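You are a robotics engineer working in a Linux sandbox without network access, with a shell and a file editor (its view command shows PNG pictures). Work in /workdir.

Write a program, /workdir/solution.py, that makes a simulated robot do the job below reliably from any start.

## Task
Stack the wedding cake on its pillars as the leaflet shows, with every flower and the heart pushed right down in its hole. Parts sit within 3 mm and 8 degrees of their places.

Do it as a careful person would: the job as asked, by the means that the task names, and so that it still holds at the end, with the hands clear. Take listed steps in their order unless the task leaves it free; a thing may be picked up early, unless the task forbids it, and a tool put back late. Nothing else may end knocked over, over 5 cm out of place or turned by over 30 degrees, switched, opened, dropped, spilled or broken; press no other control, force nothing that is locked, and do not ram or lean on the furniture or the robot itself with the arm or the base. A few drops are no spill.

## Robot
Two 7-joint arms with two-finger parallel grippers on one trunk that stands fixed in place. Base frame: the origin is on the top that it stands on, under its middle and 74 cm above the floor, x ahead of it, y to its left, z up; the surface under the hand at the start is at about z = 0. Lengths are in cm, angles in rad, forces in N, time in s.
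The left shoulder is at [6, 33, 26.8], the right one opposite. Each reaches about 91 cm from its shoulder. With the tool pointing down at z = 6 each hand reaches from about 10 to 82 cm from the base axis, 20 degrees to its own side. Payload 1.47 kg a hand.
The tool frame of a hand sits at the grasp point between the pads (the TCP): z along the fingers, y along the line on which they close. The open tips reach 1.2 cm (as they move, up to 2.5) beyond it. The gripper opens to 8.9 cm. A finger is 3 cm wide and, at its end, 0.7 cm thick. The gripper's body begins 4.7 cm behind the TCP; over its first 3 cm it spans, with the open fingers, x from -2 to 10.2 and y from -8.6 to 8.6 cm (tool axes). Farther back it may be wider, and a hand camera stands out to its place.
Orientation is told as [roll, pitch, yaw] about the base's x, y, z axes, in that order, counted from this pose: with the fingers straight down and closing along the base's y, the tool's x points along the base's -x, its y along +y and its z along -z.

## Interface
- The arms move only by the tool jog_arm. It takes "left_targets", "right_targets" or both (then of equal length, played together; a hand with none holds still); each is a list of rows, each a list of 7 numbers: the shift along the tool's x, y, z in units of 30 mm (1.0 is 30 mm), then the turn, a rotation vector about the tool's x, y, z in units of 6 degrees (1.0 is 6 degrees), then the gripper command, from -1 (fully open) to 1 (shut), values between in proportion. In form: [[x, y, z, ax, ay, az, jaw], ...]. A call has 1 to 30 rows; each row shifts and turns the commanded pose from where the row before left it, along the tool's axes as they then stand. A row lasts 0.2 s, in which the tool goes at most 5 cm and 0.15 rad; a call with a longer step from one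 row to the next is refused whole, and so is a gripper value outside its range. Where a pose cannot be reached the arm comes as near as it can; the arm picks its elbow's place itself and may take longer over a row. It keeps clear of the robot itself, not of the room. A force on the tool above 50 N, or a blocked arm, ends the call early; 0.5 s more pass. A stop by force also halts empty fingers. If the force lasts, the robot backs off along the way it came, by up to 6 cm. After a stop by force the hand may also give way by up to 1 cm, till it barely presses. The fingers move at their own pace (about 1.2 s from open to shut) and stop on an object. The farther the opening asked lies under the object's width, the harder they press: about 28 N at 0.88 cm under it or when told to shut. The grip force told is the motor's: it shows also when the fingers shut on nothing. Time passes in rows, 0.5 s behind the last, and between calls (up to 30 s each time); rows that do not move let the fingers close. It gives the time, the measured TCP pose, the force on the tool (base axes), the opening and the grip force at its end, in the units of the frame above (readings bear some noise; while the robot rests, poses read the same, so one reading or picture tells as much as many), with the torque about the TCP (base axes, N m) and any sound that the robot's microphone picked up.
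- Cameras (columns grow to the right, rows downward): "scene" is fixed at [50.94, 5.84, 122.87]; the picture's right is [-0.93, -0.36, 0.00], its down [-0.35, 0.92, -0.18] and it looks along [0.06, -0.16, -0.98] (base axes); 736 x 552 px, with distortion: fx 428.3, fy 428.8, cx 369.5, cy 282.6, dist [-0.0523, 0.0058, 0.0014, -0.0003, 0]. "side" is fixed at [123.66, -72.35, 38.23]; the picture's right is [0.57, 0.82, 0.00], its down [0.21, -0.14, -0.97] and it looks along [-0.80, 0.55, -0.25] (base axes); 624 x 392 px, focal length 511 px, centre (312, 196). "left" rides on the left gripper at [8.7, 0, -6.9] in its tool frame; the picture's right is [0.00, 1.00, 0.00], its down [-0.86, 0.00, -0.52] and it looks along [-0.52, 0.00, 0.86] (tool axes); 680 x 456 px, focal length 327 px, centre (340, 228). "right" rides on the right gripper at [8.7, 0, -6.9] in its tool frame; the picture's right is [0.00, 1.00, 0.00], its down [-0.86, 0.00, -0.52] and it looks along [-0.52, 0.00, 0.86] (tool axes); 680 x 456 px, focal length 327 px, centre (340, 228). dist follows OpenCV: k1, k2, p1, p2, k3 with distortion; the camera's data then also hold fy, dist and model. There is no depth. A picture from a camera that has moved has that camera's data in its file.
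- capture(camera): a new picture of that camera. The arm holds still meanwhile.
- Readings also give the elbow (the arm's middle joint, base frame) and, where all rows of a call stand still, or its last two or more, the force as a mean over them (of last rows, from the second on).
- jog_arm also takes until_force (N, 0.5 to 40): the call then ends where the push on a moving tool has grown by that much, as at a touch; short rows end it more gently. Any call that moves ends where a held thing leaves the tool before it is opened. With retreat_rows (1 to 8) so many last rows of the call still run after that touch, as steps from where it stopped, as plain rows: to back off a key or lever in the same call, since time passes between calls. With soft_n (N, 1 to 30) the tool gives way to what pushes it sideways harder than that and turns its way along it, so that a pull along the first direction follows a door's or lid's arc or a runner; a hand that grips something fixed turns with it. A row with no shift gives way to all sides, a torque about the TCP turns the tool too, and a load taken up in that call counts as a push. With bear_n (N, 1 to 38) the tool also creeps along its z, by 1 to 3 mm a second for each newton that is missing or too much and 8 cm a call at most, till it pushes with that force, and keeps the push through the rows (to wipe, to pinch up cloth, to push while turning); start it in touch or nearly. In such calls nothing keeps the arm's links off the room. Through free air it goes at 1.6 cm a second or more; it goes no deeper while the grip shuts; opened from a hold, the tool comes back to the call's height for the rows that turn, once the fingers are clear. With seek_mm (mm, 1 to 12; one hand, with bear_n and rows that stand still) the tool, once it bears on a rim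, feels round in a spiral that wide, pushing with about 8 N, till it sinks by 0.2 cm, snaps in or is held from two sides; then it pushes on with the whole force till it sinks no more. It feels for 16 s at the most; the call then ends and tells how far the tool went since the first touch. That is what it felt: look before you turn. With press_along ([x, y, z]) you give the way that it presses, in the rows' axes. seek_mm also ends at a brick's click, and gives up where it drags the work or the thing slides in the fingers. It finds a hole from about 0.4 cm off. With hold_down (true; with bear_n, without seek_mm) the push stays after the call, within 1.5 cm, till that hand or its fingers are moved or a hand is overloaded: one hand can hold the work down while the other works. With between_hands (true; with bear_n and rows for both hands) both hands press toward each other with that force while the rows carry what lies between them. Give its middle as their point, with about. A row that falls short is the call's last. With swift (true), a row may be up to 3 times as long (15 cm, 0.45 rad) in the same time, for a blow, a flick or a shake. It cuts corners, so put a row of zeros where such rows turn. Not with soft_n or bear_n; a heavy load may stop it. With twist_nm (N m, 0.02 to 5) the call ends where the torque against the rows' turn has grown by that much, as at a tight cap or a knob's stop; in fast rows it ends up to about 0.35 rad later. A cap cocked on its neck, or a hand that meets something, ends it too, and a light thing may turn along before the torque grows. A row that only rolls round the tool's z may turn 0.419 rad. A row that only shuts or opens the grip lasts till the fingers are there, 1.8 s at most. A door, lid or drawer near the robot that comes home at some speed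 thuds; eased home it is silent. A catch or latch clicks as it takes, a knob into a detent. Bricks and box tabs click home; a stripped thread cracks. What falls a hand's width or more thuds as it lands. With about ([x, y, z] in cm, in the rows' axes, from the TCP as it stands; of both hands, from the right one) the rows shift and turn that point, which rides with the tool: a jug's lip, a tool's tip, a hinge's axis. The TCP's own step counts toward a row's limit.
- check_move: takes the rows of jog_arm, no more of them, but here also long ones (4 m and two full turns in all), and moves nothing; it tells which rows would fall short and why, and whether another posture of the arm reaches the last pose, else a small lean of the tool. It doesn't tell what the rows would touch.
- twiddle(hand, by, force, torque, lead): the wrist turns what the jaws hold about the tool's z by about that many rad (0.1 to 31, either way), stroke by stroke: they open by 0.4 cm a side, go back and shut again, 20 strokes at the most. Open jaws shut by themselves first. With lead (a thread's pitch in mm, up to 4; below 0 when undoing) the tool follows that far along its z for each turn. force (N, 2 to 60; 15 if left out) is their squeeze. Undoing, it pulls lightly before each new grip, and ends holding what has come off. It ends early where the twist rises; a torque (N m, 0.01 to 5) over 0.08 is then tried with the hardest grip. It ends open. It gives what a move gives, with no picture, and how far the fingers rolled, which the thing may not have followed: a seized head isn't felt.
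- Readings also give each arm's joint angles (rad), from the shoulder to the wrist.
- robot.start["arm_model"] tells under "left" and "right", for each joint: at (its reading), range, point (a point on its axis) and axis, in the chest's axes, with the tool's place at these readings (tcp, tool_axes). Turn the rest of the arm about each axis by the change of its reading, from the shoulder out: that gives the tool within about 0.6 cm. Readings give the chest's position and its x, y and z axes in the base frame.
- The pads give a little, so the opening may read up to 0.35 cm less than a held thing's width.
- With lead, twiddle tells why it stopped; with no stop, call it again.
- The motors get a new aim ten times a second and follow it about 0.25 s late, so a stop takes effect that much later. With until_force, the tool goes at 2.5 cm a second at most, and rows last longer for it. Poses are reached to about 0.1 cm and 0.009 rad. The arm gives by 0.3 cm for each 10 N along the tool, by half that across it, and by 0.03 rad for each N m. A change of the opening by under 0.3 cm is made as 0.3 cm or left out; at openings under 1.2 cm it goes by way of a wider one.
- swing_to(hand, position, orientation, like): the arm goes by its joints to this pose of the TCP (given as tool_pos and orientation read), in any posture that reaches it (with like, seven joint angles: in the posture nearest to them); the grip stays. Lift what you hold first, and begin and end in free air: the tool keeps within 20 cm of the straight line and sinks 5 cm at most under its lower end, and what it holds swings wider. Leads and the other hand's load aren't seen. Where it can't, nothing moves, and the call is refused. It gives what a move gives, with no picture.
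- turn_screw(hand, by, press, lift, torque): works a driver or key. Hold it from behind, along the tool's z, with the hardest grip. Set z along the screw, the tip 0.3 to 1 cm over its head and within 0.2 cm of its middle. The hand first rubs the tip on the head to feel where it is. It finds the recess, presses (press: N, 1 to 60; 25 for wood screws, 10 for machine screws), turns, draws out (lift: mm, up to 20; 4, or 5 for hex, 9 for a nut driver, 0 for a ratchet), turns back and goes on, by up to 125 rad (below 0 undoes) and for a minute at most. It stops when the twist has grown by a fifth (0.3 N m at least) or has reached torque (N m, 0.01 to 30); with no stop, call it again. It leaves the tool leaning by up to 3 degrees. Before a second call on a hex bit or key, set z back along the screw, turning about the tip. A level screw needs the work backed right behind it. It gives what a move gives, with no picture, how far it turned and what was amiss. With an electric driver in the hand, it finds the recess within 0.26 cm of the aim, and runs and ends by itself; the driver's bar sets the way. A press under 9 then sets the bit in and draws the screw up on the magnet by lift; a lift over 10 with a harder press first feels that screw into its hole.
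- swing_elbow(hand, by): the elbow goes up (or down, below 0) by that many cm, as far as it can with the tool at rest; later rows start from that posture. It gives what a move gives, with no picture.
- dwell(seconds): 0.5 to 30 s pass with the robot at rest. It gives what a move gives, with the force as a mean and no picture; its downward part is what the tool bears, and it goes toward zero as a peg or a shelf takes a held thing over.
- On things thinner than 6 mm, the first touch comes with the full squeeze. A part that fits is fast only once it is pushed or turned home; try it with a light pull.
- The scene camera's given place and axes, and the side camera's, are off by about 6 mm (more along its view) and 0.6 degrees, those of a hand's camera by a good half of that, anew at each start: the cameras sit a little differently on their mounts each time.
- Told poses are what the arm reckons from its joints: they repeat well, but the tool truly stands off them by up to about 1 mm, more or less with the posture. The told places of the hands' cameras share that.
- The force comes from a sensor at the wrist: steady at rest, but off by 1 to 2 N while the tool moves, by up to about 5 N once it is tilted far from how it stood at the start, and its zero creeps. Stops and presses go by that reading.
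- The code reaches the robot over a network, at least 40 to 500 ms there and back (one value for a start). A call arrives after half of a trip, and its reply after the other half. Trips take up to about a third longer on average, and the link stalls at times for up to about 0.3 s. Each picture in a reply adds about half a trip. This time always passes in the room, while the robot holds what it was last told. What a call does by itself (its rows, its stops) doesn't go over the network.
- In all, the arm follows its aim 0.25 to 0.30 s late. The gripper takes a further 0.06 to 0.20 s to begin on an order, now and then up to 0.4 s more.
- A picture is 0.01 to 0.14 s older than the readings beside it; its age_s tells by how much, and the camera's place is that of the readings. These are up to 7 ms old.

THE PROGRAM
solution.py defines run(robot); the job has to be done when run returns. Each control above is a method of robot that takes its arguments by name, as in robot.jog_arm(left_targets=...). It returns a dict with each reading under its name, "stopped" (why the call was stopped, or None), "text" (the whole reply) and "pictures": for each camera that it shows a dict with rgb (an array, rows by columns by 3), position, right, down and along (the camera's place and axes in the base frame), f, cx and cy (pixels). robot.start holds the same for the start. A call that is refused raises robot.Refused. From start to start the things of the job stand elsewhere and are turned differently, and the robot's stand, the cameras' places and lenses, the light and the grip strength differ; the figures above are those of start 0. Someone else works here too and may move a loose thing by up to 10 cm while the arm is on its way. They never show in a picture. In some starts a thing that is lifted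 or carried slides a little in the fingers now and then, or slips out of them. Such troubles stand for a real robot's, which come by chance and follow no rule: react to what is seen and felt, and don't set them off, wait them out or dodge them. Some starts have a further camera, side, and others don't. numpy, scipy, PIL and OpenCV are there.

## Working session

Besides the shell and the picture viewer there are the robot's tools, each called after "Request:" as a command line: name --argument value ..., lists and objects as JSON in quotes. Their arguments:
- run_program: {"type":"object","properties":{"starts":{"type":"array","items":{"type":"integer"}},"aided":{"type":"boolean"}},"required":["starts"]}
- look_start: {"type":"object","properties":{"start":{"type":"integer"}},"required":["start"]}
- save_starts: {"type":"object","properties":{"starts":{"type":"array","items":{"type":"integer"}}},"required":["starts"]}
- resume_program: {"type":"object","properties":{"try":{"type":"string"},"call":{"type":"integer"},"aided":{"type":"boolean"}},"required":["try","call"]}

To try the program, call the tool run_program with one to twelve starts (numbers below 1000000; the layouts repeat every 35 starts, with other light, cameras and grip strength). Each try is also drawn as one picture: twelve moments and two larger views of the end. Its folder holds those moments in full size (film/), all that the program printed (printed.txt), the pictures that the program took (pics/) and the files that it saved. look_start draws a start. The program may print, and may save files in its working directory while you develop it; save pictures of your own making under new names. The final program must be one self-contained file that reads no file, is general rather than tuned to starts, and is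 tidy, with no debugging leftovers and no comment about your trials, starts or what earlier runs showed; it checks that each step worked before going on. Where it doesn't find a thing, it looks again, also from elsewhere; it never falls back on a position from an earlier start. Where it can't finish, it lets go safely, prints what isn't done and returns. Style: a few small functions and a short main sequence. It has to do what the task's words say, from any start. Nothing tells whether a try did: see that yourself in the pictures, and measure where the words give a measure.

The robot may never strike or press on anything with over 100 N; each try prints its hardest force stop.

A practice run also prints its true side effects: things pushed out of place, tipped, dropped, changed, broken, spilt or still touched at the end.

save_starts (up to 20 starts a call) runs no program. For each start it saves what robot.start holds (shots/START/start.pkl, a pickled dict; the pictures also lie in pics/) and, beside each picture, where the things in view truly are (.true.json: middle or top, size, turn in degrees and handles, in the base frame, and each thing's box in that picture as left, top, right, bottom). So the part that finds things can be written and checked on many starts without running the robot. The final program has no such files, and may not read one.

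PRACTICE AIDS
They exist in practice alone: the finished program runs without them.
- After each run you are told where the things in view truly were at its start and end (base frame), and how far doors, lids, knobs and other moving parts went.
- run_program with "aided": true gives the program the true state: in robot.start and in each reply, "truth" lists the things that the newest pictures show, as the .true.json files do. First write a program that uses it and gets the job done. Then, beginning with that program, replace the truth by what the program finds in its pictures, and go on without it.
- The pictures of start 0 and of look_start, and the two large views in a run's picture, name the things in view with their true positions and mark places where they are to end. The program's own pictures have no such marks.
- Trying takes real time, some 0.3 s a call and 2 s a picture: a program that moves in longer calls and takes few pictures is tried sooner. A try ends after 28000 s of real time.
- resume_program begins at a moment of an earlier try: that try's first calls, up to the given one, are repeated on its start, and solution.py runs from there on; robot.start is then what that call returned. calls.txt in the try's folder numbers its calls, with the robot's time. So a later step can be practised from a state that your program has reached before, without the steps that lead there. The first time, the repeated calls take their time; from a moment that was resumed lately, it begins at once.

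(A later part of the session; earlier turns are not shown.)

```bash
cd /workdir && sed -n 331,720p solution.py
```

```text
    @property
    def jaw(self):
        return float(np.clip(1 - 2 * self.asked / FULL_GAP, -1, 1))

    def facing(self, point):
        """The tool's yaw that leaves the wrist in the middle of its range at this point."""
        return bearing(self.shoulder - point)

    def body(self, q):
        """Centres and radii of the balls of hand, load and links in each posture."""
        position, rotation, points, _ = self.chain.forward(q)
        balls = np.r_[hand_balls(self.gap), self.load.balls()] if self.load else hand_balls(self.gap)
        links = np.concatenate([np.linspace(points[:, 3], points[:, 4], 5, axis=1), points[:, 2:3]], 1)
        return (np.concatenate([position[:, None] + balls[:, :3] @ rotation.swapaxes(1, 2), links], 1),
                np.r_[balls[:, 3], np.full(6, 6.0)])

    def link_room(self, q, solids):
        centres, radii = self.body(q)
        return clearance(centres[:, -6:], radii[-6:], solids)

    def solids(self, q=None):
        """The arm, as it stands or in a posture, as something for the other arm to keep clear of."""
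        (centres,), radii = self.body((self.read("joint angles") if q is None else q)[None])
        balls = [*zip(centres[radii > 0.75], radii[radii > 0.75] + APART), ((centres[-1] + self.shoulder) / 2, 7 + APART)]
        return [solid(at, at[2] - radius, at[2] + radius, radius) for at, radius in balls]

    def obstacles(self, without=None):
        other = self.world.other(self)
        return self.world.solids(without) + other.solids() + [other.pedestal]

    def choose(self, positions, rotations, costs, back, gap, solids, least=0.1, wanted=1.2):
        """The best of these poses, each entered from `back` above it: its index and entry posture."""
        best, order = (np.inf,), np.argsort(costs)[:np.isfinite(costs).sum()]
        for batch in np.split(order, range(50, len(order), 100)):
            if not len(batch) or best[0] < costs[batch[0]] + 1:
                break
            room = np.min([hand_room(positions[batch] + up * UP, rotations[batch], gap, solids) for up in {0, back / 3, back}], 0)
            batch, room = batch[room > least], room[room > least]
            if len(batch):
                q, awkward = self.chain.postures(positions[batch], rotations[batch], self.side)
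                links = self.link_room(q, solids)
                q, reached = self.chain.inverse(positions[batch] + back * UP, rotations[batch], q, 10)
                cramped = 2 * (wanted - np.minimum(room, links)).clip(0)
                total = np.where(reached & (links > 0), costs[batch] + awkward + cramped, np.inf)
                best = min(best, (total.min(), batch[total.argmin()], q[total.argmin()]), key=lambda option: option[0])
        if np.isinf(best[0]):
            raise Trouble(f"the {self.name} hand has no room or reach there")
        return best[1:]

    def detours(self, start, goal):
        """Postures above and around the direct way."""
        seeds = np.repeat(np.linspace(start, goal, 3), 4, 0)
        position, rotation, _, _ = self.chain.forward(seeds)
        raised, _ = self.chain.inverse(position + np.outer(np.tile([5, 11, 19, 30], 3), UP), rotation, seeds, 12)
        high = [[q[0] + swivel, -0.5, 0, 1.7, 0, 1.5, q[6]] for q in (start, goal) for swivel in (0, -0.4)]
        aside = [q + [swivel, -0.15, 0, 0, 0, 0, 0] for q in (start, goal) for swivel in (-0.25, 0.25)]
        return np.clip([*raised, *high, *aside], self.chain.low, self.chain.high)

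    def route(self, goal, refused):
        """The shortest list of postures that leads to `goal` clear of everything and of those refused."""
        start, solids, shares = self.read("joint angles"), self.obstacles() + self.world.unseen, np.linspace(0, 1, 21)
        detours = [q for q in self.detours(start, goal) if all(norm(q - other) > 0.25 for other in refused)]
        nodes = np.array([start, goal, *detours])
        room = clearance(*self.body(nodes), solids)

        @cache
        def tightness(a, b):
            spare = clearance(*self.body(np.linspace(nodes[a], nodes[b], len(shares))), solids)
            leaving, arriving = room[a] + 8 * shares if a == 0 else 9, room[b] + 8 * (1 - shares) if b == 1 else 9
            wanted = np.minimum(2.5, np.minimum(leaving, arriving))
            return 4 * (wanted - spare).max().clip(0) if spare.min() > min(room[a], room[b], 0.8) - 0.2 else np.inf

        def length(path):
            return sum(0.5 + norm(nodes[a] - nodes[b]) for a, b in zip(path, path[1:]))

        best, free = (np.inf,), np.flatnonzero(room[2:] > 0.8) + 2
        for path in sorted(((0, *via, 1) for count in (0, 1, 2) for via in permutations(free, count)), key=length):
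            if length(path) + tightness(*path[:2]) + tightness(*path[-2:]) * (len(path) > 2) < best[0]:
                best = min(best, (length(path) + sum(tightness(*leg) for leg in zip(path, path[1:])), path))
        if np.isinf(best[0]):
            raise Trouble(f"the {self.name} hand finds no clear way")
        return nodes[list(best[1][1:])]

    def move(self, control, **arguments):
        """Makes one moving call; tells why it stopped, if it did."""
        stopped = self.world.call(control, **arguments)["stopped"] or ""
        if self.load and self.gap < max(self.asked, 0) + 0.2:
            part, self.load = self.load.moved(*self.pose), None
            raise Slip(f"a {part.kind.name} slipped out of the hand")
        return stopped

    def creep(self, q):
        """Follows the tool's path to a posture near by in guarded steps; tells whether it got there."""
        positions, rotations, _, _ = self.chain.forward(np.linspace(self.read("joint angles"), q, 4)[1:])
        return not any(self.jog(*pose, until_force=8) or norm(self.pose[0] - pose[0]) > 1 for pose in zip(positions, rotations))

    def swing(self, q, pose=None, splits=2):
        """Goes to a posture by the joints, in parts if the robot refuses the whole; tells whether it got there."""
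        position, rotation = pose or [value[0] for value in self.chain.forward(q[None])[:2]]
        angles = Rotation.from_matrix(rotation @ TOOL_DOWN).as_euler("xyz").tolist()
        for _ in range(2):
            try:
                stopped = self.move("swing_to", hand=self.name, position=position.tolist(), orientation=angles, like=q.tolist())
            except Refusal:
                halfway = (q + self.read("joint angles")) / 2
                return self.swing(halfway, None, splits - 1) and self.swing(q, pose, splits - 1) if splits else self.creep(q)
            if EMPTIED not in stopped:
                break
        if stopped and norm(self.pose[0] - position) > 1:
            raise Trouble(f"the {self.name} arm was stopped on its way")
        return True

    def travel(self, position, rotation, q):
        """Goes to a pose round whatever is in the way."""
        refused = []
        while norm(self.pose[0] - position) > 0.3 or norm(q - self.read("joint angles")) > 0.1:
            *vias, goal = self.route(q, refused)
            blocked = next((via for via in vias if not self.swing(via)), None)
            if blocked is None and self.swing(goal, (position, rotation)):
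                return
            refused.append(goal if blocked is None else blocked)
            if len(refused) > 2:
                raise Trouble(f"the {self.name} arm cannot swing there")

    def jog(self, position, rotation=None, step=2.5, **guard):
        """Moves straight; tells whether it met something."""
        for _ in range(4):
            rows = rows_between(self.pose, (position, self.pose[1] if rotation is None else rotation), self.jaw, step)
            stopped = self.move("jog_arm", **{f"{self.name}_targets": rows[:30]}, **guard)
            if EMPTIED not in stopped and (stopped or len(rows) <= 30):
                break
        return bool(stopped)

    def rise(self, by):
        self.jog(self.pose[0] + by * UP)

    def lift(self):
        """Goes straight up, out from between whatever it stands beside."""
        position = self.pose[0]
        if position[2] < TALLEST + 6 and self.jog(np.array([*position[:2], TALLEST + 7]), until_force=8):
            raise Trouble(f"the {self.name} hand meets something on its way up")

    def fingers(self, gap):
        if abs(gap - self.asked) > 0.15:
            self.asked = gap
            while EMPTIED in self.move("jog_arm", **{f"{self.name}_targets": [[0.0] * 6 + [self.jaw]]}):
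                pass

    def let_go(self, rise):
        self.load = None
        self.fingers(self.gap + SLACK)
        self.rise(rise)

    def aim_camera(self, at, distance, yaw, pitch, hole=None):
        """Brings the hand's camera to look at a point, as nearly as it can from the way asked and with `hole` in sight."""
        off_yaw, off_pitch, farther = grid(range(-90, 91, 15), (0, -12, 12, 25), (0, 6, 14))
        rotations, solids = tool(yaw + off_yaw, 90 - pitch - off_pitch - CAMERA_SLANT), self.obstacles()
        sights = rotations @ turn(Y, -CAMERA_SLANT) @ UP
        eyes = at - sights * (distance + farther)[:, None]
        costs = np.abs(off_yaw) / 30 + np.abs(off_pitch) / 15 + farther / 8 + 2 * screened(at, at - sights * distance, solids, 4)
        if hole is not None:
            costs += 4 * self.world.hides(hole, eyes)
        positions = eyes - rotations @ CAMERA_AT
        best, q = self.choose(positions, rotations, costs, 0, self.gap, solids, 2, 3.5)
        self.travel(positions[best], rotations[best], q)

    def look(self, at, distance, twist=0, pitch=85):
        self.aim_camera(at, distance, self.facing(at) + twist, pitch)
        return self.world.capture(self.name)

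    def park(self):
        """Goes up and out to its own side."""
        at, rotation = self.shoulder + [34, -self.side * 3, 12], tool(180)
        self.travel(at, rotation, self.chain.postures(at[None], rotation[None], self.side)[0][0])


# ---------------------------------------------------------------- pictures

SOCKET = 0.5    # radius of the socket in a pillar's cap


def closed(image, size):
    """The image with its dark gaps of up to this size filled in."""
    return cv2.morphologyEx(image, cv2.MORPH_CLOSE, np.ones((size, size)))


def ellipses(mask):
    """The middles, and the longer and shorter radii, of the roundish patches in a mask."""
    for outline in cv2.findContours(np.uint8(mask), cv2.RETR_LIST, cv2.CHAIN_APPROX_NONE)[0]:
        moments, area = cv2.moments(outline), -cv2.contourArea(outline, True)
        if area > 2:
            spread = np.linalg.eigvalsh([[moments["mu20"], moments["mu11"]], [moments["mu11"], moments["mu02"]]])
            radii = 2 * np.sqrt(spread[::-1].clip(0) / area)
            if area > 0.8 * np.pi * radii.prod():
                yield moments["m10"] / area, moments["m01"] / area, *(radii + 0.5)


class View:
    """A picture with its camera; `mount` corrects the camera's told place and axes."""

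    def __init__(self, camera, picture, mount):
        self.camera, self.picture, self.mount = camera, picture, mount
        self.focal = np.array([picture["f"], picture.get("fy", picture["f"])])
        self.centre = np.array([picture["cx"], picture["cy"]])
        self.dist = np.zeros(5) if picture.get("dist") is None else np.array(picture["dist"], float)
        self.rgb = cv2.GaussianBlur(np.asarray(picture["rgb"], np.float32), (0, 0), 0.7)
        self.grey = self.rgb.mean(2)
        self.shade = np.log(self.grey + 10)
        self.found = {}

    @property
    def frame(self):
        axes = np.array([self.picture[axis] for axis in ("right", "down", "along")]).T
        askew = Rotation.from_rotvec(self.mount[3:], degrees=True).as_matrix()
        return self.picture["position"] + axes @ self.mount[:3], axes @ askew

    def pixel(self, points):
        origin, axes = self.frame
        local = (points - origin) @ axes
        x, y = np.moveaxis(local[..., :2] / local[..., 2:].clip(0.1), -1, 0)
        k1, k2, p1, p2, k3 = self.dist
        r2 = x * x + y * y
        gain = 1 + r2 * (k1 + r2 * (k2 + r2 * k3))
        bent = [x * gain + 2 * p1 * x * y + p2 * (r2 + 2 * x * x), y * gain + p1 * (r2 + 2 * y * y) + 2 * p2 * x * y]
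        return np.stack(bent, -1) * self.focal + self.centre

    def rays(self, pixels):
        """Lines of sight, scaled to unit depth."""
        flat = ((pixels - self.centre) / self.focal).reshape(-1, 2)
        if len(flat):
            flat = cv2.undistortPoints(flat[:, None], np.eye(3), self.dist)[:, 0]
        return np.c_[flat, np.ones(len(flat))] @ self.frame[1].T

    def sample(self, image, points, outside=0.0):
        pixels = self.pixel(points)
        return map_coordinates(image, [pixels[..., 1], pixels[..., 0]], order=1, cval=outside)

    def shows(self, points):
        pixels = self.pixel(points)
        return ((pixels > 8) & (pixels < np.array(self.grey.shape[::-1]) - 8)).all(-1)

    @cached_property
    def tints(self):
        """How red and how blue each pixel is against green, without the picture's colour cast."""
        logs = np.log(self.rgb + 10)
        tints = logs[..., ::2] - logs[..., 1:2]
        plain = (np.abs(tints).max(2) < 0.2) & (self.grey > 60)
        return np.moveaxis(tints - np.median(tints[plain], 0), 2, 0)

    @cached_property
    def greenness(self):
        return (-self.tints.max(0)).clip(0, 0.3)

    def mask(self, colour):
        red, blue = self.tints
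        if colour in ("yellow", "gold"):
            return (red > 0.02) & (blue < -0.08) & ((red - blue) * np.sqrt(self.grey / 200) > 0.21)
        if colour == "red":
            return (red > 0.33) & (blue > -0.08) & (red > blue)
        return (blue > 0.14) & (red > 0.03) & (red < blue)

    def bloom(self, colour):
        """Petals of this colour, and calyxes and stems."""
        return np.uint8(self.mask(colour) | (self.greenness > 0.1))

    def blobs(self, colour):
        """Patches of a colour: their middles, and their longer and shorter radii, in pixels."""
        if colour not in self.found:
            if colour == "dark":
                masks = [self.grey < 0.72 * closed(self.grey, size) for size in (11, 25, 57)]
            else:
                masks = [closed(np.uint8(self.mask(colour)), 3)]
            self.found[colour] = np.reshape([blob for mask in masks for blob in ellipses(mask)], (-1, 4))
        return self.found[colour]

    def spots(self, colour, height, radius):
        """Where round patches of this colour and size lie, if they are at this height."""
        blobs, origin = self.blobs(colour), self.frame[0]
        rays = self.rays(blobs[:, :2])
        depth = (height - origin[2]) / rays[:, 2]
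        size = np.sqrt(blobs[:, 2] * blobs[:, 3]) * depth / self.focal[0] / radius
        return (origin + rays * depth[:, None])[(size > 0.6) & (size < 1.5) & (blobs[:, 2] < 2.2 * blobs[:, 3])]

    def spot_near(self, colour, point, radius, within):
        spots = self.spots(colour, point[2], radius)
        if len(spots) and norm(spots - point).min() < within:
            return spots[norm(spots - point).argmin()]

    def plain_round(self, point, radius):
        """Whether the level surface round a disc is plain, as it is round a hole."""
        around = self.sample(self.grey, point + (radius + 0.7) * heading(np.arange(0, 360, 30.0)))
        return around.min() > 0.75 * around.max()

    def hole_near(self, point, radius, within):
        """The exact middle of a hole, from its rim."""
        middle = self.spot_near("dark", point, radius, within)
        if middle is None:
            return None
        spokes, steps = heading(np.arange(0, 360, 10.0)), np.linspace(0.4, 1.7, 40) * radius
        for _ in range(2):
            profiles = self.sample(self.grey, middle + spokes[:, None] * steps[:, None])
            rim = steps[np.gradient(profiles, axis=1).argmax(1)]
            fit = least_squares(lambda v: spokes[:, :2] @ v[:2] + v[2] - rim, [0, 0, radius], loss="cauchy", f_scale=0.02)
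            middle = middle + [*fit.x[:2], 0]
        return middle if np.median(np.abs(fit.fun)) < 0.04 else None

    def darkness(self, point, radius, reach):
        """Shifts in pixels round a point, and for each how much darker a level disc there is than its rim."""
        shifts = np.transpose(grid(*[np.linspace(-reach, reach, 61)] * 2)) * self.focal / norm(point - self.frame[0])
        spokes = heading(np.arange(0, 360, 20.0))
        circles = [self.pixel(point + out * spokes) + shifts[:, None] for out in (0.6 * radius, radius + 0.25)]
        inside, outside = (map_coordinates(self.shade, circle.T[::-1], order=1, mode="nearest") for circle in circles)
        return shifts, np.percentile(outside, 25, axis=0) - inside.mean(0)

    def line_up(self, hole, radius):
        """Shifts the picture so that the hole near this point falls on it; tells whether there is one."""
        shifts, contrast = self.darkness(hole, radius, 0.8)
        if contrast.max() < 0.12:
            return False
        self.centre = self.centre + np.average(shifts, 0, (contrast - 0.85 * contrast.max()).clip(0))
        return True

    def has_hole(self, point, radius):
        """Whether a bare hole is seen here; a shadow is not as dark, and the heart's collar is golden."""
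        collar = self.sample(np.float32(self.mask("gold")), point + (radius + 0.2) * heading(np.arange(0, 360, 20.0))).any()
        dark = self.spot_near("dark", point, radius, 0.5) is not None and self.darkness(point, radius, 0.4)[1].max() > 0.45
        return dark and not collar

    def has(self, part):
        """Whether the part is seen to be at this pose: a pillar by its outline or socket, others by their colour."""
        if part.kind in PILLARS and part.axis[2] > -0.8:
            tips = part.tip + np.outer([-0.2, 0, 0.2], np.cross(part.axis, UP))
            return rod_score(self, part.kind, tips, np.tile(part.axis, (3, 1))).max() > 0.1
        if part.kind in PILLARS:
            return self.darkness(part.along(0), SOCKET, 0.4)[1].max() > 0.15
        if part.kind is HEART:
            gold = cv2.dilate(np.float32(self.mask("gold")), np.ones((5, 5)))
            if self.sample(gold, part.along(np.linspace(0.5, 6.8, 20))).mean() > 0.45:
                return True
        spokes = turn(unit(part.head - self.frame[0]), np.arange(0, 360, 30.0)) @ self.frame[1][:, 0]
        points = part.head + np.multiply.outer([0.2, 0.45, 0.7], spokes) * part.kind.width / 2
        return self.sample(np.float32(self.bloom(part.kind.colour)), points).mean() > 0.3

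    def patches(self, colour, known):
        """Middles and radii, in pixels, of the heads of a colour, apart from the known round things."""
        labels = cv2.connectedComponents(closed(self.bloom(colour), 5))[1] * self.mask(colour)
        large = [label for label in np.flatnonzero(np.bincount(labels.ravel()) > 12) if label]
        hulls = [cv2.moments(cv2.convexHull(cv2.findNonZero(np.uint8(labels == label)))) for label in large]
        area, column, row = np.reshape([[hull["m00"], hull["m10"], hull["m01"]] for hull in hulls if hull["m00"]], (-1, 3)).T
        found = np.c_[column / area, row / area, np.sqrt(area / np.pi)]
        for point, radius in known:
            found = found[norm(np.cross(unit(self.rays(found[:, :2])), point - self.frame[0])) > radius]
        return found


def crossings(first, second, first_pixels, second_pixels):
    """Where pairs of lines of sight come nearest, and by how much they miss each other."""
    a, b = unit(first.rays(first_pixels)), unit(second.rays(second_pixels))
    start, base, normal = first.frame[0], second.frame[0] - first.frame[0], np.cross(a, b)
    s, t = ((np.cross(base, ray) * normal).sum(1) / (norm(normal) ** 2).clip(1e-9) for ray in (b, a))
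    near, far = start + s[:, None] * a, start + base + t[:, None] * b
    return (near + far) / 2, np.where((s > 5) & (t > 5) & (norm(normal) > 0.12), norm(near - far), np.inf)


def heads(first, second, kind, known=()):
    """Places where both views show a patch of the colour and size of this kind's head."""
    pairs = np.reshape(list(product(first.patches(kind.colour, known), second.patches(kind.colour, known))), (-1, 2, 3))
    points, miss = crossings(first, second, pairs[:, 0, :2], pairs[:, 1, :2])
    scales = [(points - view.frame[0]) @ view.frame[1][:, 2] / view.focal[0] for view in (first, second)]
    sizes = pairs[:, :, 2].T * scales / (kind.width / 2)
    return points[(miss < 0.9) & (sizes.min(0) > 0.4) & (sizes.max(0) < 1.4) & (points[:, 2] > -1)]


def flower_at(head, kind, views):
    """The pose of the flower whose head is about here. One that shows no stem can only be standing on it."""
    rise, stem = np.linspace(-1, 1, 1500), kind.length - kind.head
    axes = heading(137.5 * np.arange(len(rise))) * np.sqrt(1 - rise ** 2)[:, None] + np.outer(rise, UP)
    stems = head + axes[:, None] * np.linspace(kind.head + 0.8, stem, 8)[:, None]
    green = sum(np.sqrt(view.sample(cv2.dilate(view.greenness, np.ones((3, 3))), stems).mean(1)) for view in views)
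    green *= stems[:, -1, 2] > -0.5
    best = green.argmax()
    if abs(head[2] - stem) < 0.6 and (green[best] < 1 or axes[best, 2] < -0.9):
        return Part(kind, head * [1, 1, 0], -UP, X)
    if green[best] < 0.7:
        return None
    part = refit(Part(kind, stems[best, -1], axes[best], X), views, 0.8)
    if part.axis[2] > 0.97:
        return Part(kind, np.array([*part.along(2.5)[:2], max(part.tip[2], kind.length)]), UP, X)
    return part
```

```bash
cd /workdir && sed -n 721,1100p solution.py
```

```text
def textured_points(first, second):
    """Points on printed or patterned things that both views show."""
    sift = cv2.SIFT_create(contrastThreshold=0.015)
    (here, looks), (there, others) = (sift.detectAndCompute(np.uint8(view.grey), None) for view in (first, second))
    if min(len(here), len(there)) < 2:
        return np.zeros((0, 3))
    pairs = [(*here[best.queryIdx].pt, *there[best.trainIdx].pt) for best, next_best in cv2.BFMatcher().knnMatch(looks, others, 2)
             if best.distance < 0.75 * next_best.distance]
    points, miss = crossings(first, second, *np.split(np.reshape(pairs, (-1, 4)), 2, 1))
    points = points[miss < 0.6]
    return points[cKDTree(points).query_ball_point(points, 5, return_length=True) > 3]


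def marks(holder):
    """What may be seen of each slot: its hole, or its flower's head. Yields slot, colour, point, radius."""
    for slot, (kind, _, _) in enumerate(holder.slots):
        yield slot, "dark", holder.hole(slot), kind.hole
        if kind in FLOWERS and slot in holder.filled:
            yield slot, kind.colour, holder.part(slot).head, kind.width / 2


def matches(holder, views):
    """Each mark with each spot that might be it: slot, weight, x, y of the mark, x, y of the spot. A head weighs more."""
    for view, (slot, colour, point, radius) in product(views, marks(holder)):
        for spot in view.spots(colour, point[2], radius):
            if norm(spot) < 110 and (colour != "dark" or view.plain_round(spot, radius)):
                yield slot, 1.1 if colour == "dark" else 1.5, *point[:2], *spot[:2]


def locate(holder, views, level, near=None):
    """Finds the pattern of a holder whose underside is at `level`; tells whether it did."""
    pairs = np.array(list(matches(replace(holder, base=level * UP, yaw=0.0), views)))
    if not len(pairs):
        return False
    (slots, weights), own, seen = pairs[:, :2].T, pairs[:, 2:4], pairs[:, 4:]
    period, votes = 120 if holder.plate else 360, []
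    for yaw in range(0, period, 2):
        centres = seen - own @ turn(UP, yaw)[:2, :2].T
        tree, support = cKDTree(centres), np.zeros((len(pairs), len(holder.slots)))
        close = tree.sparse_distance_matrix(tree, 0.7, output_type="ndarray")
        np.maximum.at(support, (close["i"], slots[close["j"]].astype(int)), weights[close["j"]] - close["v"] / 5)
        evidence = support.sum(1) * (near is None or norm(centres - near[:2]) < 13)
        votes.append((evidence.max(), yaw, norm(centres - centres[evidence.argmax()]) < 0.7))
    evidence, yaw, agree = max(votes, key=lambda vote: vote[0])
    if evidence < (4 if holder.plate else 9.5):
        return False
    own, seen = own[agree], seen[agree]
    fit = least_squares(lambda v: (own @ turn(UP, v[2])[:2, :2].T + v[:2] - seen).ravel(), [*seen.mean(0), yaw])
    holder.base = np.array([*fit.x[:2], level])
    holder.yaw += wrap(fit.x[2] - holder.yaw, period)
    return True


def refine(holders, views, mounts=()):
    """Fits the holders' poses, and the mounts given, to the marks in the views."""
    sightings = []
    for view, holder in product(views, holders):
        for index, (_, colour, point, radius) in enumerate(marks(holder)):
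            distance = norm(point - view.frame[0])
            spot = view.hole_near(point, radius, 0.8) if colour == "dark" else view.spot_near(colour, point, radius, 0.8)
            if spot is not None and distance < 60:
                blur = 0.3 if point[2] == holder.hole(0)[2] else 0.3 + 30 / distance
                sightings.append((view, holder, index, view.pixel(spot), blur))

    def misses(values):
        for holder, (x, y, yaw) in zip(holders, values[:3 * len(holders)].reshape(-1, 3)):
            holder.base, holder.yaw = np.array([x, y, holder.base[2]]), yaw
        for mount, value in zip(mounts, values[3 * len(holders):].reshape(-1, 6)):
            mount[:] = value
        points = {holder: [mark[2] for mark in marks(holder)] for holder in holders}
        seen = [(view.pixel(points[holder][index]) - pixel) / blur for view, holder, index, pixel, blur in sightings]
        return np.concatenate(seen + [mount / 0.35 for mount in mounts] + [(values - first) / 20])

    first = np.concatenate([[*holder.base[:2], holder.yaw] for holder in holders] + list(mounts))
    misses(least_squares(misses, first, loss="soft_l1", max_nfev=25).x)


def occupancy(holder, views):
    """The slots where the part alone is seen, and those where the bare hole alone is seen."""
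    slots = range(len(holder.slots))
    taken = {slot for view, slot in product(views, slots) if view.has(holder.part(slot))}
    bare = {slot for view, slot in product(views, slots) if view.has_hole(holder.hole(slot), holder.slots[slot][0].hole)}
    return taken - bare, bare - taken


def edge_score(view, kind, points, outward):
    """How clearly a part ends at these points: a flower by its green, others by any change of brightness or tint."""
    images = [view.greenness] if kind in FLOWERS else [view.shade, *view.tints]
    steps = np.stack([view.sample(image, points - outward) - view.sample(image, points + outward) for image in images], -1)
    return np.sqrt((steps[..., 0] if kind in FLOWERS else norm(steps)).clip(0, 0.5) + 0.01).mean(1)


def outline_score(view, kind, tips, axes):
    """How well the outline of the stem or shaft fits the picture, for each of many poses. No edge should lie within it."""
    taper = 2.2 * kind.shank
    bare = kind.sink - 0.5 if kind in FLOWERS else kind.length - 4
    up = np.r_[np.linspace(0.25, 1, 4) * taper, np.linspace(taper, bare, 9)[1:]][:, None]
    radii, blur = np.interp(up, [0, taper], [kind.tip, kind.shank]), 1.3 * norm(tips[0] - view.frame[0]) / view.focal[0]
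    tips, axes = tips[:, None], axes[:, None]
    sight, middles = unit(tips - view.frame[0]), tips - up * axes
    side = unit(np.cross(axes, sight))
    forward = np.cross(sight, side)
    one, other = (edge_score(view, kind, middles + radii * out, blur * out) for out in (side, -side))
    end = edge_score(view, kind, tips + kind.tip * np.abs((sight * axes).sum(2, keepdims=True)) * forward, blur * forward)
    score = np.sqrt(one * other) + 0.25 * end
    if kind not in FLOWERS:
        within = view.sample(view.shade, middles + np.multiply.outer(np.linspace(-1, 1, 6), (radii - 2 * blur).clip(0) * side))
        score -= 0.7 * np.sqrt(np.abs(np.diff(within, axis=0)).max(0).clip(0, 0.5) + 0.01).mean(1)
    return score


def refit(part, views, reach):
    """The pose near this one whose outline fits the views best; `reach` is how far it may be off."""
    kind, head, tip = part.kind, part.head, part.tip
    offsets = np.linspace(-1, 1, 25)
    at_head, at_tip = np.array(grid(offsets, offsets))[..., None]
    for scale in (reach, reach / 2, 0.2, 0.1):
        for view in views + [None] * (kind in FLOWERS):
            axis = unit(tip - head)
            if view:
                side = unit(np.cross(axis, tip - view.frame[0]))
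                heads, tips = head + at_head * scale * side / 2, tip + at_tip * scale * side
            else:
                heads, tips = [end + np.outer(offsets * min(scale, 1), axis) for end in (head, tip)]
            score = sum(outline_score(one, kind, tips, unit(tips - heads)) for one in ([view] if view else views))
            score -= (0.1 if kind in FLOWERS else 0.6) * norm(heads - part.head) + 0.02 * norm(tips - part.tip)
            head, tip = heads[score.argmax()], tips[score.argmax()]
    return Part(kind, tip, unit(tip - head), part.face)


def rod_score(view, kind, tips, axes):
    """How steadily the brightness steps across the sides and ends of a pillar or the heart's stem, for each of many poses."""
    up = np.linspace(0, kind.length - 4 * (kind is HEART), 24)[:, None]
    radii = np.interp(up, [0, 2.2 * kind.shank, kind.length - 1, kind.length], [kind.tip, kind.shank, kind.shank, kind.width / 2])
    side, ahead = unit(np.cross(axes, tips - view.frame[0]))[:, None], axes[:, None]
    middles = tips[:, None] - up * ahead
    edges = (middles + radii * side, side), (middles - radii * side, -side), (middles[:, :1], ahead), (middles[:, -1:], -ahead)
    steps = [view.sample(view.shade, points - 0.15 * out) - view.sample(view.shade, points + 0.15 * out) for points, out in edges]
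    one, other, tip, top = (np.abs((np.sign(step) * np.abs(step).clip(0, 0.2) ** 0.5).mean(1)) for step in steps)
    if kind is HEART:
        golden = view.sample(np.float32(view.mask(kind.colour)), tips - (kind.length - kind.head) * axes)
        return (np.sqrt(one * other) + 0.3 * tip) * golden
    return np.sqrt(one * other) + 0.3 * np.sqrt(tip * top)


def rod_on_table(kind, views, solids):
    """The likeliest pillar or heart on the open table with a side on a straight edge of the last view, and its score."""
    origin, lines = views[-1].frame[0], cv2.createLineSegmentDetector(quant=1.0).detect(np.uint8(views[-1].grey))[0]
    if lines is None:
        return None, 0
    rays = views[-1].rays(lines.reshape(-1, 2))
    ends = (origin + rays * (kind.shank - origin[2]) / rays[:, 2:]).reshape(-1, 2, 3)
    middles, spans = ends.mean(1), ends[:, 1] - ends[:, 0]
    in_sight = clearance(middles[:, None] + unit(origin - middles)[:, None] * np.arange(0, 30, 1.5)[:, None], 0, solids) > 1
    lines = np.flatnonzero(in_sight & (norm(spans) > 1.5) & (norm(spans) < kind.length) & (norm(middles) < 90))
    if not len(lines):
        return None, 0
    line, way, aside, along = np.array(grid(lines, (-1, 1), (-kind.shank, kind.shank), np.arange(0, kind.length, 0.2)))[..., None]
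    axes = unit(spans)[line[:, 0].astype(int)] * way
    tips = middles[line[:, 0].astype(int)] + axes * along + np.cross(axes, UP) * aside
    scores = np.sort([rod_score(view, kind, tips, axes) for view in views], 0)
    scores = np.sqrt(scores[-2] * np.median(scores, 0))
    return Part(kind, tips[scores.argmax()], axes[scores.argmax()], UP), scores.max()


# ---------------------------------------------------------------- the table and what stands on it

TABLE = solid((0, 0), -9, -1, 200)
BACK_PANEL = solid((-23.5, -23.5), 0, 27, 0, (4, 90), 45)
TABLE_EDGE = solid((70, 70), 0, 1, 0, (52, 150), 45)
POLE = [solid((0, 0), 0, 7.5, 5.2), solid((-3, 0), 7, 10, 0, (10, 2.8)),
        *(solid((1.5 - z / 4, 0), z - 5, z + 5, 3) for z in range(15, 70, 10))]
LOOKOUTS = {"right": [(56, -20), (48, -5), (62, -34), (36, -18)], "left": [(29, 14), (42, 2), (26, 28), (22, 4)]}


class World:
    """The robot, and what is known of the things before it."""

    def __init__(self, robot):
        self.robot, self.state = robot, dict(robot.start)
        self.left, self.right = Arm(self, "left"), Arm(self, "right")
        self.mounts = {camera: np.zeros(6) for camera in ("left", "right")}
        self.rack, self.tiers = new_kit()
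        columns = [solid(arm.shoulder, 0, arm.shoulder[2] + 5, 5.5) for arm in (self.left, self.right)]
        self.fixed = [TABLE, BACK_PANEL, *POLE, *columns]
        self.unseen = [solid((0, 0), 0, TALLEST, 200)]
        self.loose = []

    def call(self, control, **arguments):
        try:
            reply = getattr(self.robot, control)(**arguments)
        except self.robot.Refused as refusal:
            raise Refusal(f"{control} was refused ({refusal})") from refusal
        self.state.update(reply)
        return reply

    def capture(self, camera):
        return View(camera, self.call("capture", camera=camera)["pictures"][camera], self.mounts[camera])

    def other(self, arm):
        return self.left if arm is self.right else self.right

    @property
    def holders(self):
        return [holder for holder in (self.rack, *self.tiers) if holder.base is not None]

    def missing(self, kind):
        """How many parts of a kind are in no hole."""
        placed = sum(holder.slots[slot][0] is kind for holder in self.holders for slot in holder.filled)
        return max(len(self.rack.slots_for(kind)) - placed, 0)

    def known(self):
        """The heads and the holes that may be taken for a loose part: middles and radii."""
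        return [(holder.part(slot).head, 2.3 if kind is HEART else 1) if slot in holder.filled else (holder.hole(slot), kind.hole)
                for holder in self.holders for slot, (kind, _, _) in enumerate(holder.slots)]

    def solids(self, without=None):
        return self.fixed + [piece for thing in self.holders + self.loose if thing is not without for piece in thing.solids()]

    def hides(self, hole, eyes):
        """Whether a flower, a pillar or anything else that is known covers a hole as seen from each eye."""
        return screened(hole, eyes, self.solids(), 1.5)


def look_down(arm, x, y, height=52):
    return arm.look(np.array([x, y, 0.0]), height, pitch=90)


def locate_holders(world):
    """Finds the rack and the tiers from high up; gives the views."""
    bottom, middle, top = world.tiers
    views, levels = [], {world.rack: 0, bottom: 0, middle: STAND_TOP, top: STAND_TOP}
    for right, left in zip(LOOKOUTS["right"], LOOKOUTS["left"]):
        views += [look_down(world.right, *right), look_down(world.left, *left)]
        missing = [holder for holder in levels if not locate(holder, views, levels[holder])]
        if not missing:
            return views
    raise Trouble(f"the {missing[0].name} is not in sight")


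def map_leaflet(world):
    """Finds the slanted leaflet by its print, and notes it as something to keep clear of."""
    views, points = [], np.zeros((0, 3))
    for count, (ahead, aside) in enumerate(((48, -12), (41, -4), (33, 3), (50, 0), (42, -18), (30, -8))):
        views.append(look_down(world.right, *world.right.shoulder[:2] + (ahead, aside), 58))
        points = np.concatenate([points] + [textured_points(view, views[-1]) for view in views[:-1]])
        points = points[(points[:, 2] > 5) & (clearance(points[:, None], 3, world.solids()) > 0)]
        if count >= 2 and len(points) >= 40:
            break
    if len(points) < 10:
        raise Trouble("the leaflet is not in sight")
    flat = np.c_[points[:, :2], np.ones(len(points))]
    fit = least_squares(lambda plane: flat @ plane - points[:, 2], np.linalg.lstsq(flat, points[:, 2])[0], loss="cauchy")
    points, slope, back = points[np.abs(fit.fun) < 2.5], norm(fit.x[:2]), unit(np.array([*fit.x[:2], 0]))
    along = np.cross(UP, back)
    ends, top = np.array([(points @ along).min(), (points @ along).max()]), points[:, 2].max() + 2.5
    for height in np.arange(0, top, 3):
        middle = ends.mean() * along + ((height - fit.x[2]) / slope + 5) * back
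        world.fixed.append(solid(middle, 0, min(height + 3, top), 1, (4.5, np.ptp(ends) / 2 + 2.5), bearing(back)))


def survey(world):
    """Finds the things of the job, and from close views of them how the hand cameras sit."""
    rack, (bottom, middle, top) = world.rack, world.tiers
    for arm in (world.right, world.left):
        arm.lift()
    views = locate_holders(world)
    world.fixed += [solid(tier.base, 0, STAND_TOP, 0.8 * tier.radius) for tier in (middle, top)]
    map_leaflet(world)
    world.unseen.clear()
    for arm, sights in ((world.left, ((bottom, 0), (middle, 60), (middle, -60), (top, 0))),
                        (world.right, ((bottom, -70), (bottom, 70), (rack, 0)))):
        views += [arm.look(holder.base + holder.height * UP, 30 if holder is rack else 23, twist) for holder, twist in sights]
    for _ in range(2):
        refine([rack, *world.tiers], views, [world.mounts["left"], world.mounts["right"]])
    rack.filled -= occupancy(rack, views[-1:])[1]
    top.front = 60 * round((rack.yaw - top.yaw) / 60)


def remeasure(world, holder, arm, twist=0):
    """Looks at a holder from above, and from elsewhere if need be; takes its pose anew and gives its occupancy."""
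    if not arm.load:
        arm.fingers(FULL_GAP)
    views = []
    for distance, aside in ((24, 0), (30, 70), (42, -70)):
        views.append(arm.look(holder.base + holder.height * UP, distance + 6 * (holder is world.rack), twist + aside))
        taken, empty = occupancy(holder, views)
        if not empty and len(taken) >= len(holder.slots) - 1:
            return taken, empty
        if locate(holder, views, holder.base[2], holder.base):
            refine([holder], views)
            return occupancy(holder, views)
    raise Trouble(f"the {holder.name} is not in sight")


# ---------------------------------------------------------------- flowers, pillars and the heart

SEARCH = [(66, -12), (66, -32), (52, -22), (36, -16), (46, 10), (60, -48), (26, 6)]
ENTRY = 4.5     # how far above a part the hand starts down
MISHAPS = 4     # how many are borne for each kind of part


def spot_rod(world, kind, views, rough=None):
    """A pillar or the heart on the table: anywhere, or more surely where it was roughly seen."""
    part, score = rod_on_table(kind, views, world.solids(rough)[1:] + [TABLE_EDGE])
    if score > 0.2 and (not rough or score > 0.26 and norm(part.along(5) - rough.along(5)) < 8):
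        return part


def spot_loose(world, views):
    """Notes roughly where parts lie about: on the table or, for flowers, also on top of something."""
    for kind in filter(world.missing, (*PILLARS, HEART)):
        if len(views) > 1 and (part := spot_rod(world, kind, views)):
            world.loose.append(part)
    supports = [TABLE] + [piece for holder in world.holders for piece in holder.body()]
    for kind, earlier in product(filter(world.missing, FLOWERS), views[:-1]):
        for head in heads(earlier, views[-1], kind, world.known()):
            resting = 0.6 < clearance(head[None] + 0.8 * UP, 0, supports) < 6.5
            new = all(norm(head - part.head) > 1.8 for part in world.loose)
            if resting and new and clearance(head[None], 0, world.fixed[1:]) > 1:
                world.loose.append(Part(kind, head - (kind.length - kind.head) * UP, -UP, X))


def examine(world, arm, rough):
    """Looks closely at a loose part from all sides that the hand can get to; gives its pose, or None if it is not seen there."""
    kind, views, part = rough.kind, [], None
    at, distance = (rough.head, 21) if kind in FLOWERS else (rough.along(kind.length / 2), 27)
    for twist, pitch in ((-110, 50), (0, 88), (110, 50)):
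        with suppress(Trouble):
            views.append(arm.look(at, distance, twist, pitch))
    if kind in FLOWERS:
        near = [head for pair in combinations(views, 2) for head in heads(*pair, kind, world.known()) if norm(head - at) < 2.2]
        part = flower_at(np.median(near, 0), kind, views) if near else None
    elif len(views) > 1:
        part = spot_rod(world, kind, views, rough) or spot_rod(world, kind, views[::-1], rough)
    return part


def find(world, arm, kind):
    """Finds a part that is not in the rack: where it was noted, or else from one lookout after another."""
    views = []
    for lookout in (None, *SEARCH):
        if lookout:
            with suppress(Trouble):
                world.left.park()
            with suppress(Trouble):
                arm.fingers(FULL_GAP)
                views.append(look_down(arm, *lookout, 46))
                spot_loose(world, views)
        for rough in sorted((part for part in world.loose if part.kind is kind), key=lambda part: part.head[2]):
            part = examine(world, arm, rough)
            world.loose.remove(rough)
            if part:
                world.loose.append(part)
                return part
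    raise Trouble(f"a {kind.name} is nowhere to be seen")


def grip_place(part):
    """Where to take a part as it stands or lies: distance from its top, width, and the fingers' reach past it."""
    kind, rise = part.kind, part.axis[2]
    if rise > 0.5:
        return kind.length - 3.6 * kind.shank, 2 * kind.shank, 0.7
    if rise < -0.8 or kind in FLOWERS:
        return kind.head, kind.width, kind.bite
    return 4.9 if kind is HEART else 2.2, 2 * kind.shank, 0.85


def grasp_options(part):
    """Rolls round the part, slants from the fingers to its tip, offsets along the pads, shares of the full bite, and skews."""
    if part.axis[2] < -0.8:
        return grid((0, 180) if part.kind is HEART else range(0, 360, 15), (0, -12, 12, -24), (0, -0.8, 0.8), [1], [0])
    if part.axis[2] > 0.5:
        return grid(range(0, 360, 15), np.r_[108:181:8, -108:-180:-8], (-0.8, 0.8), [1], [0])
    shares, skews = ((1, 0.75, 0.5, 0.35), (0, -22, 22, -40, 40)) if part.kind in FLOWERS else ((0.7, 0.5, 0.3, 0.1), [0])
    return grid(np.r_[-24:25:6, 156:205:6], np.r_[-112:113:8, -90, 90], (0, -0.8, 0.8), shares, skews)


def grasp_costs(part, slant, offset, share, skew):
```

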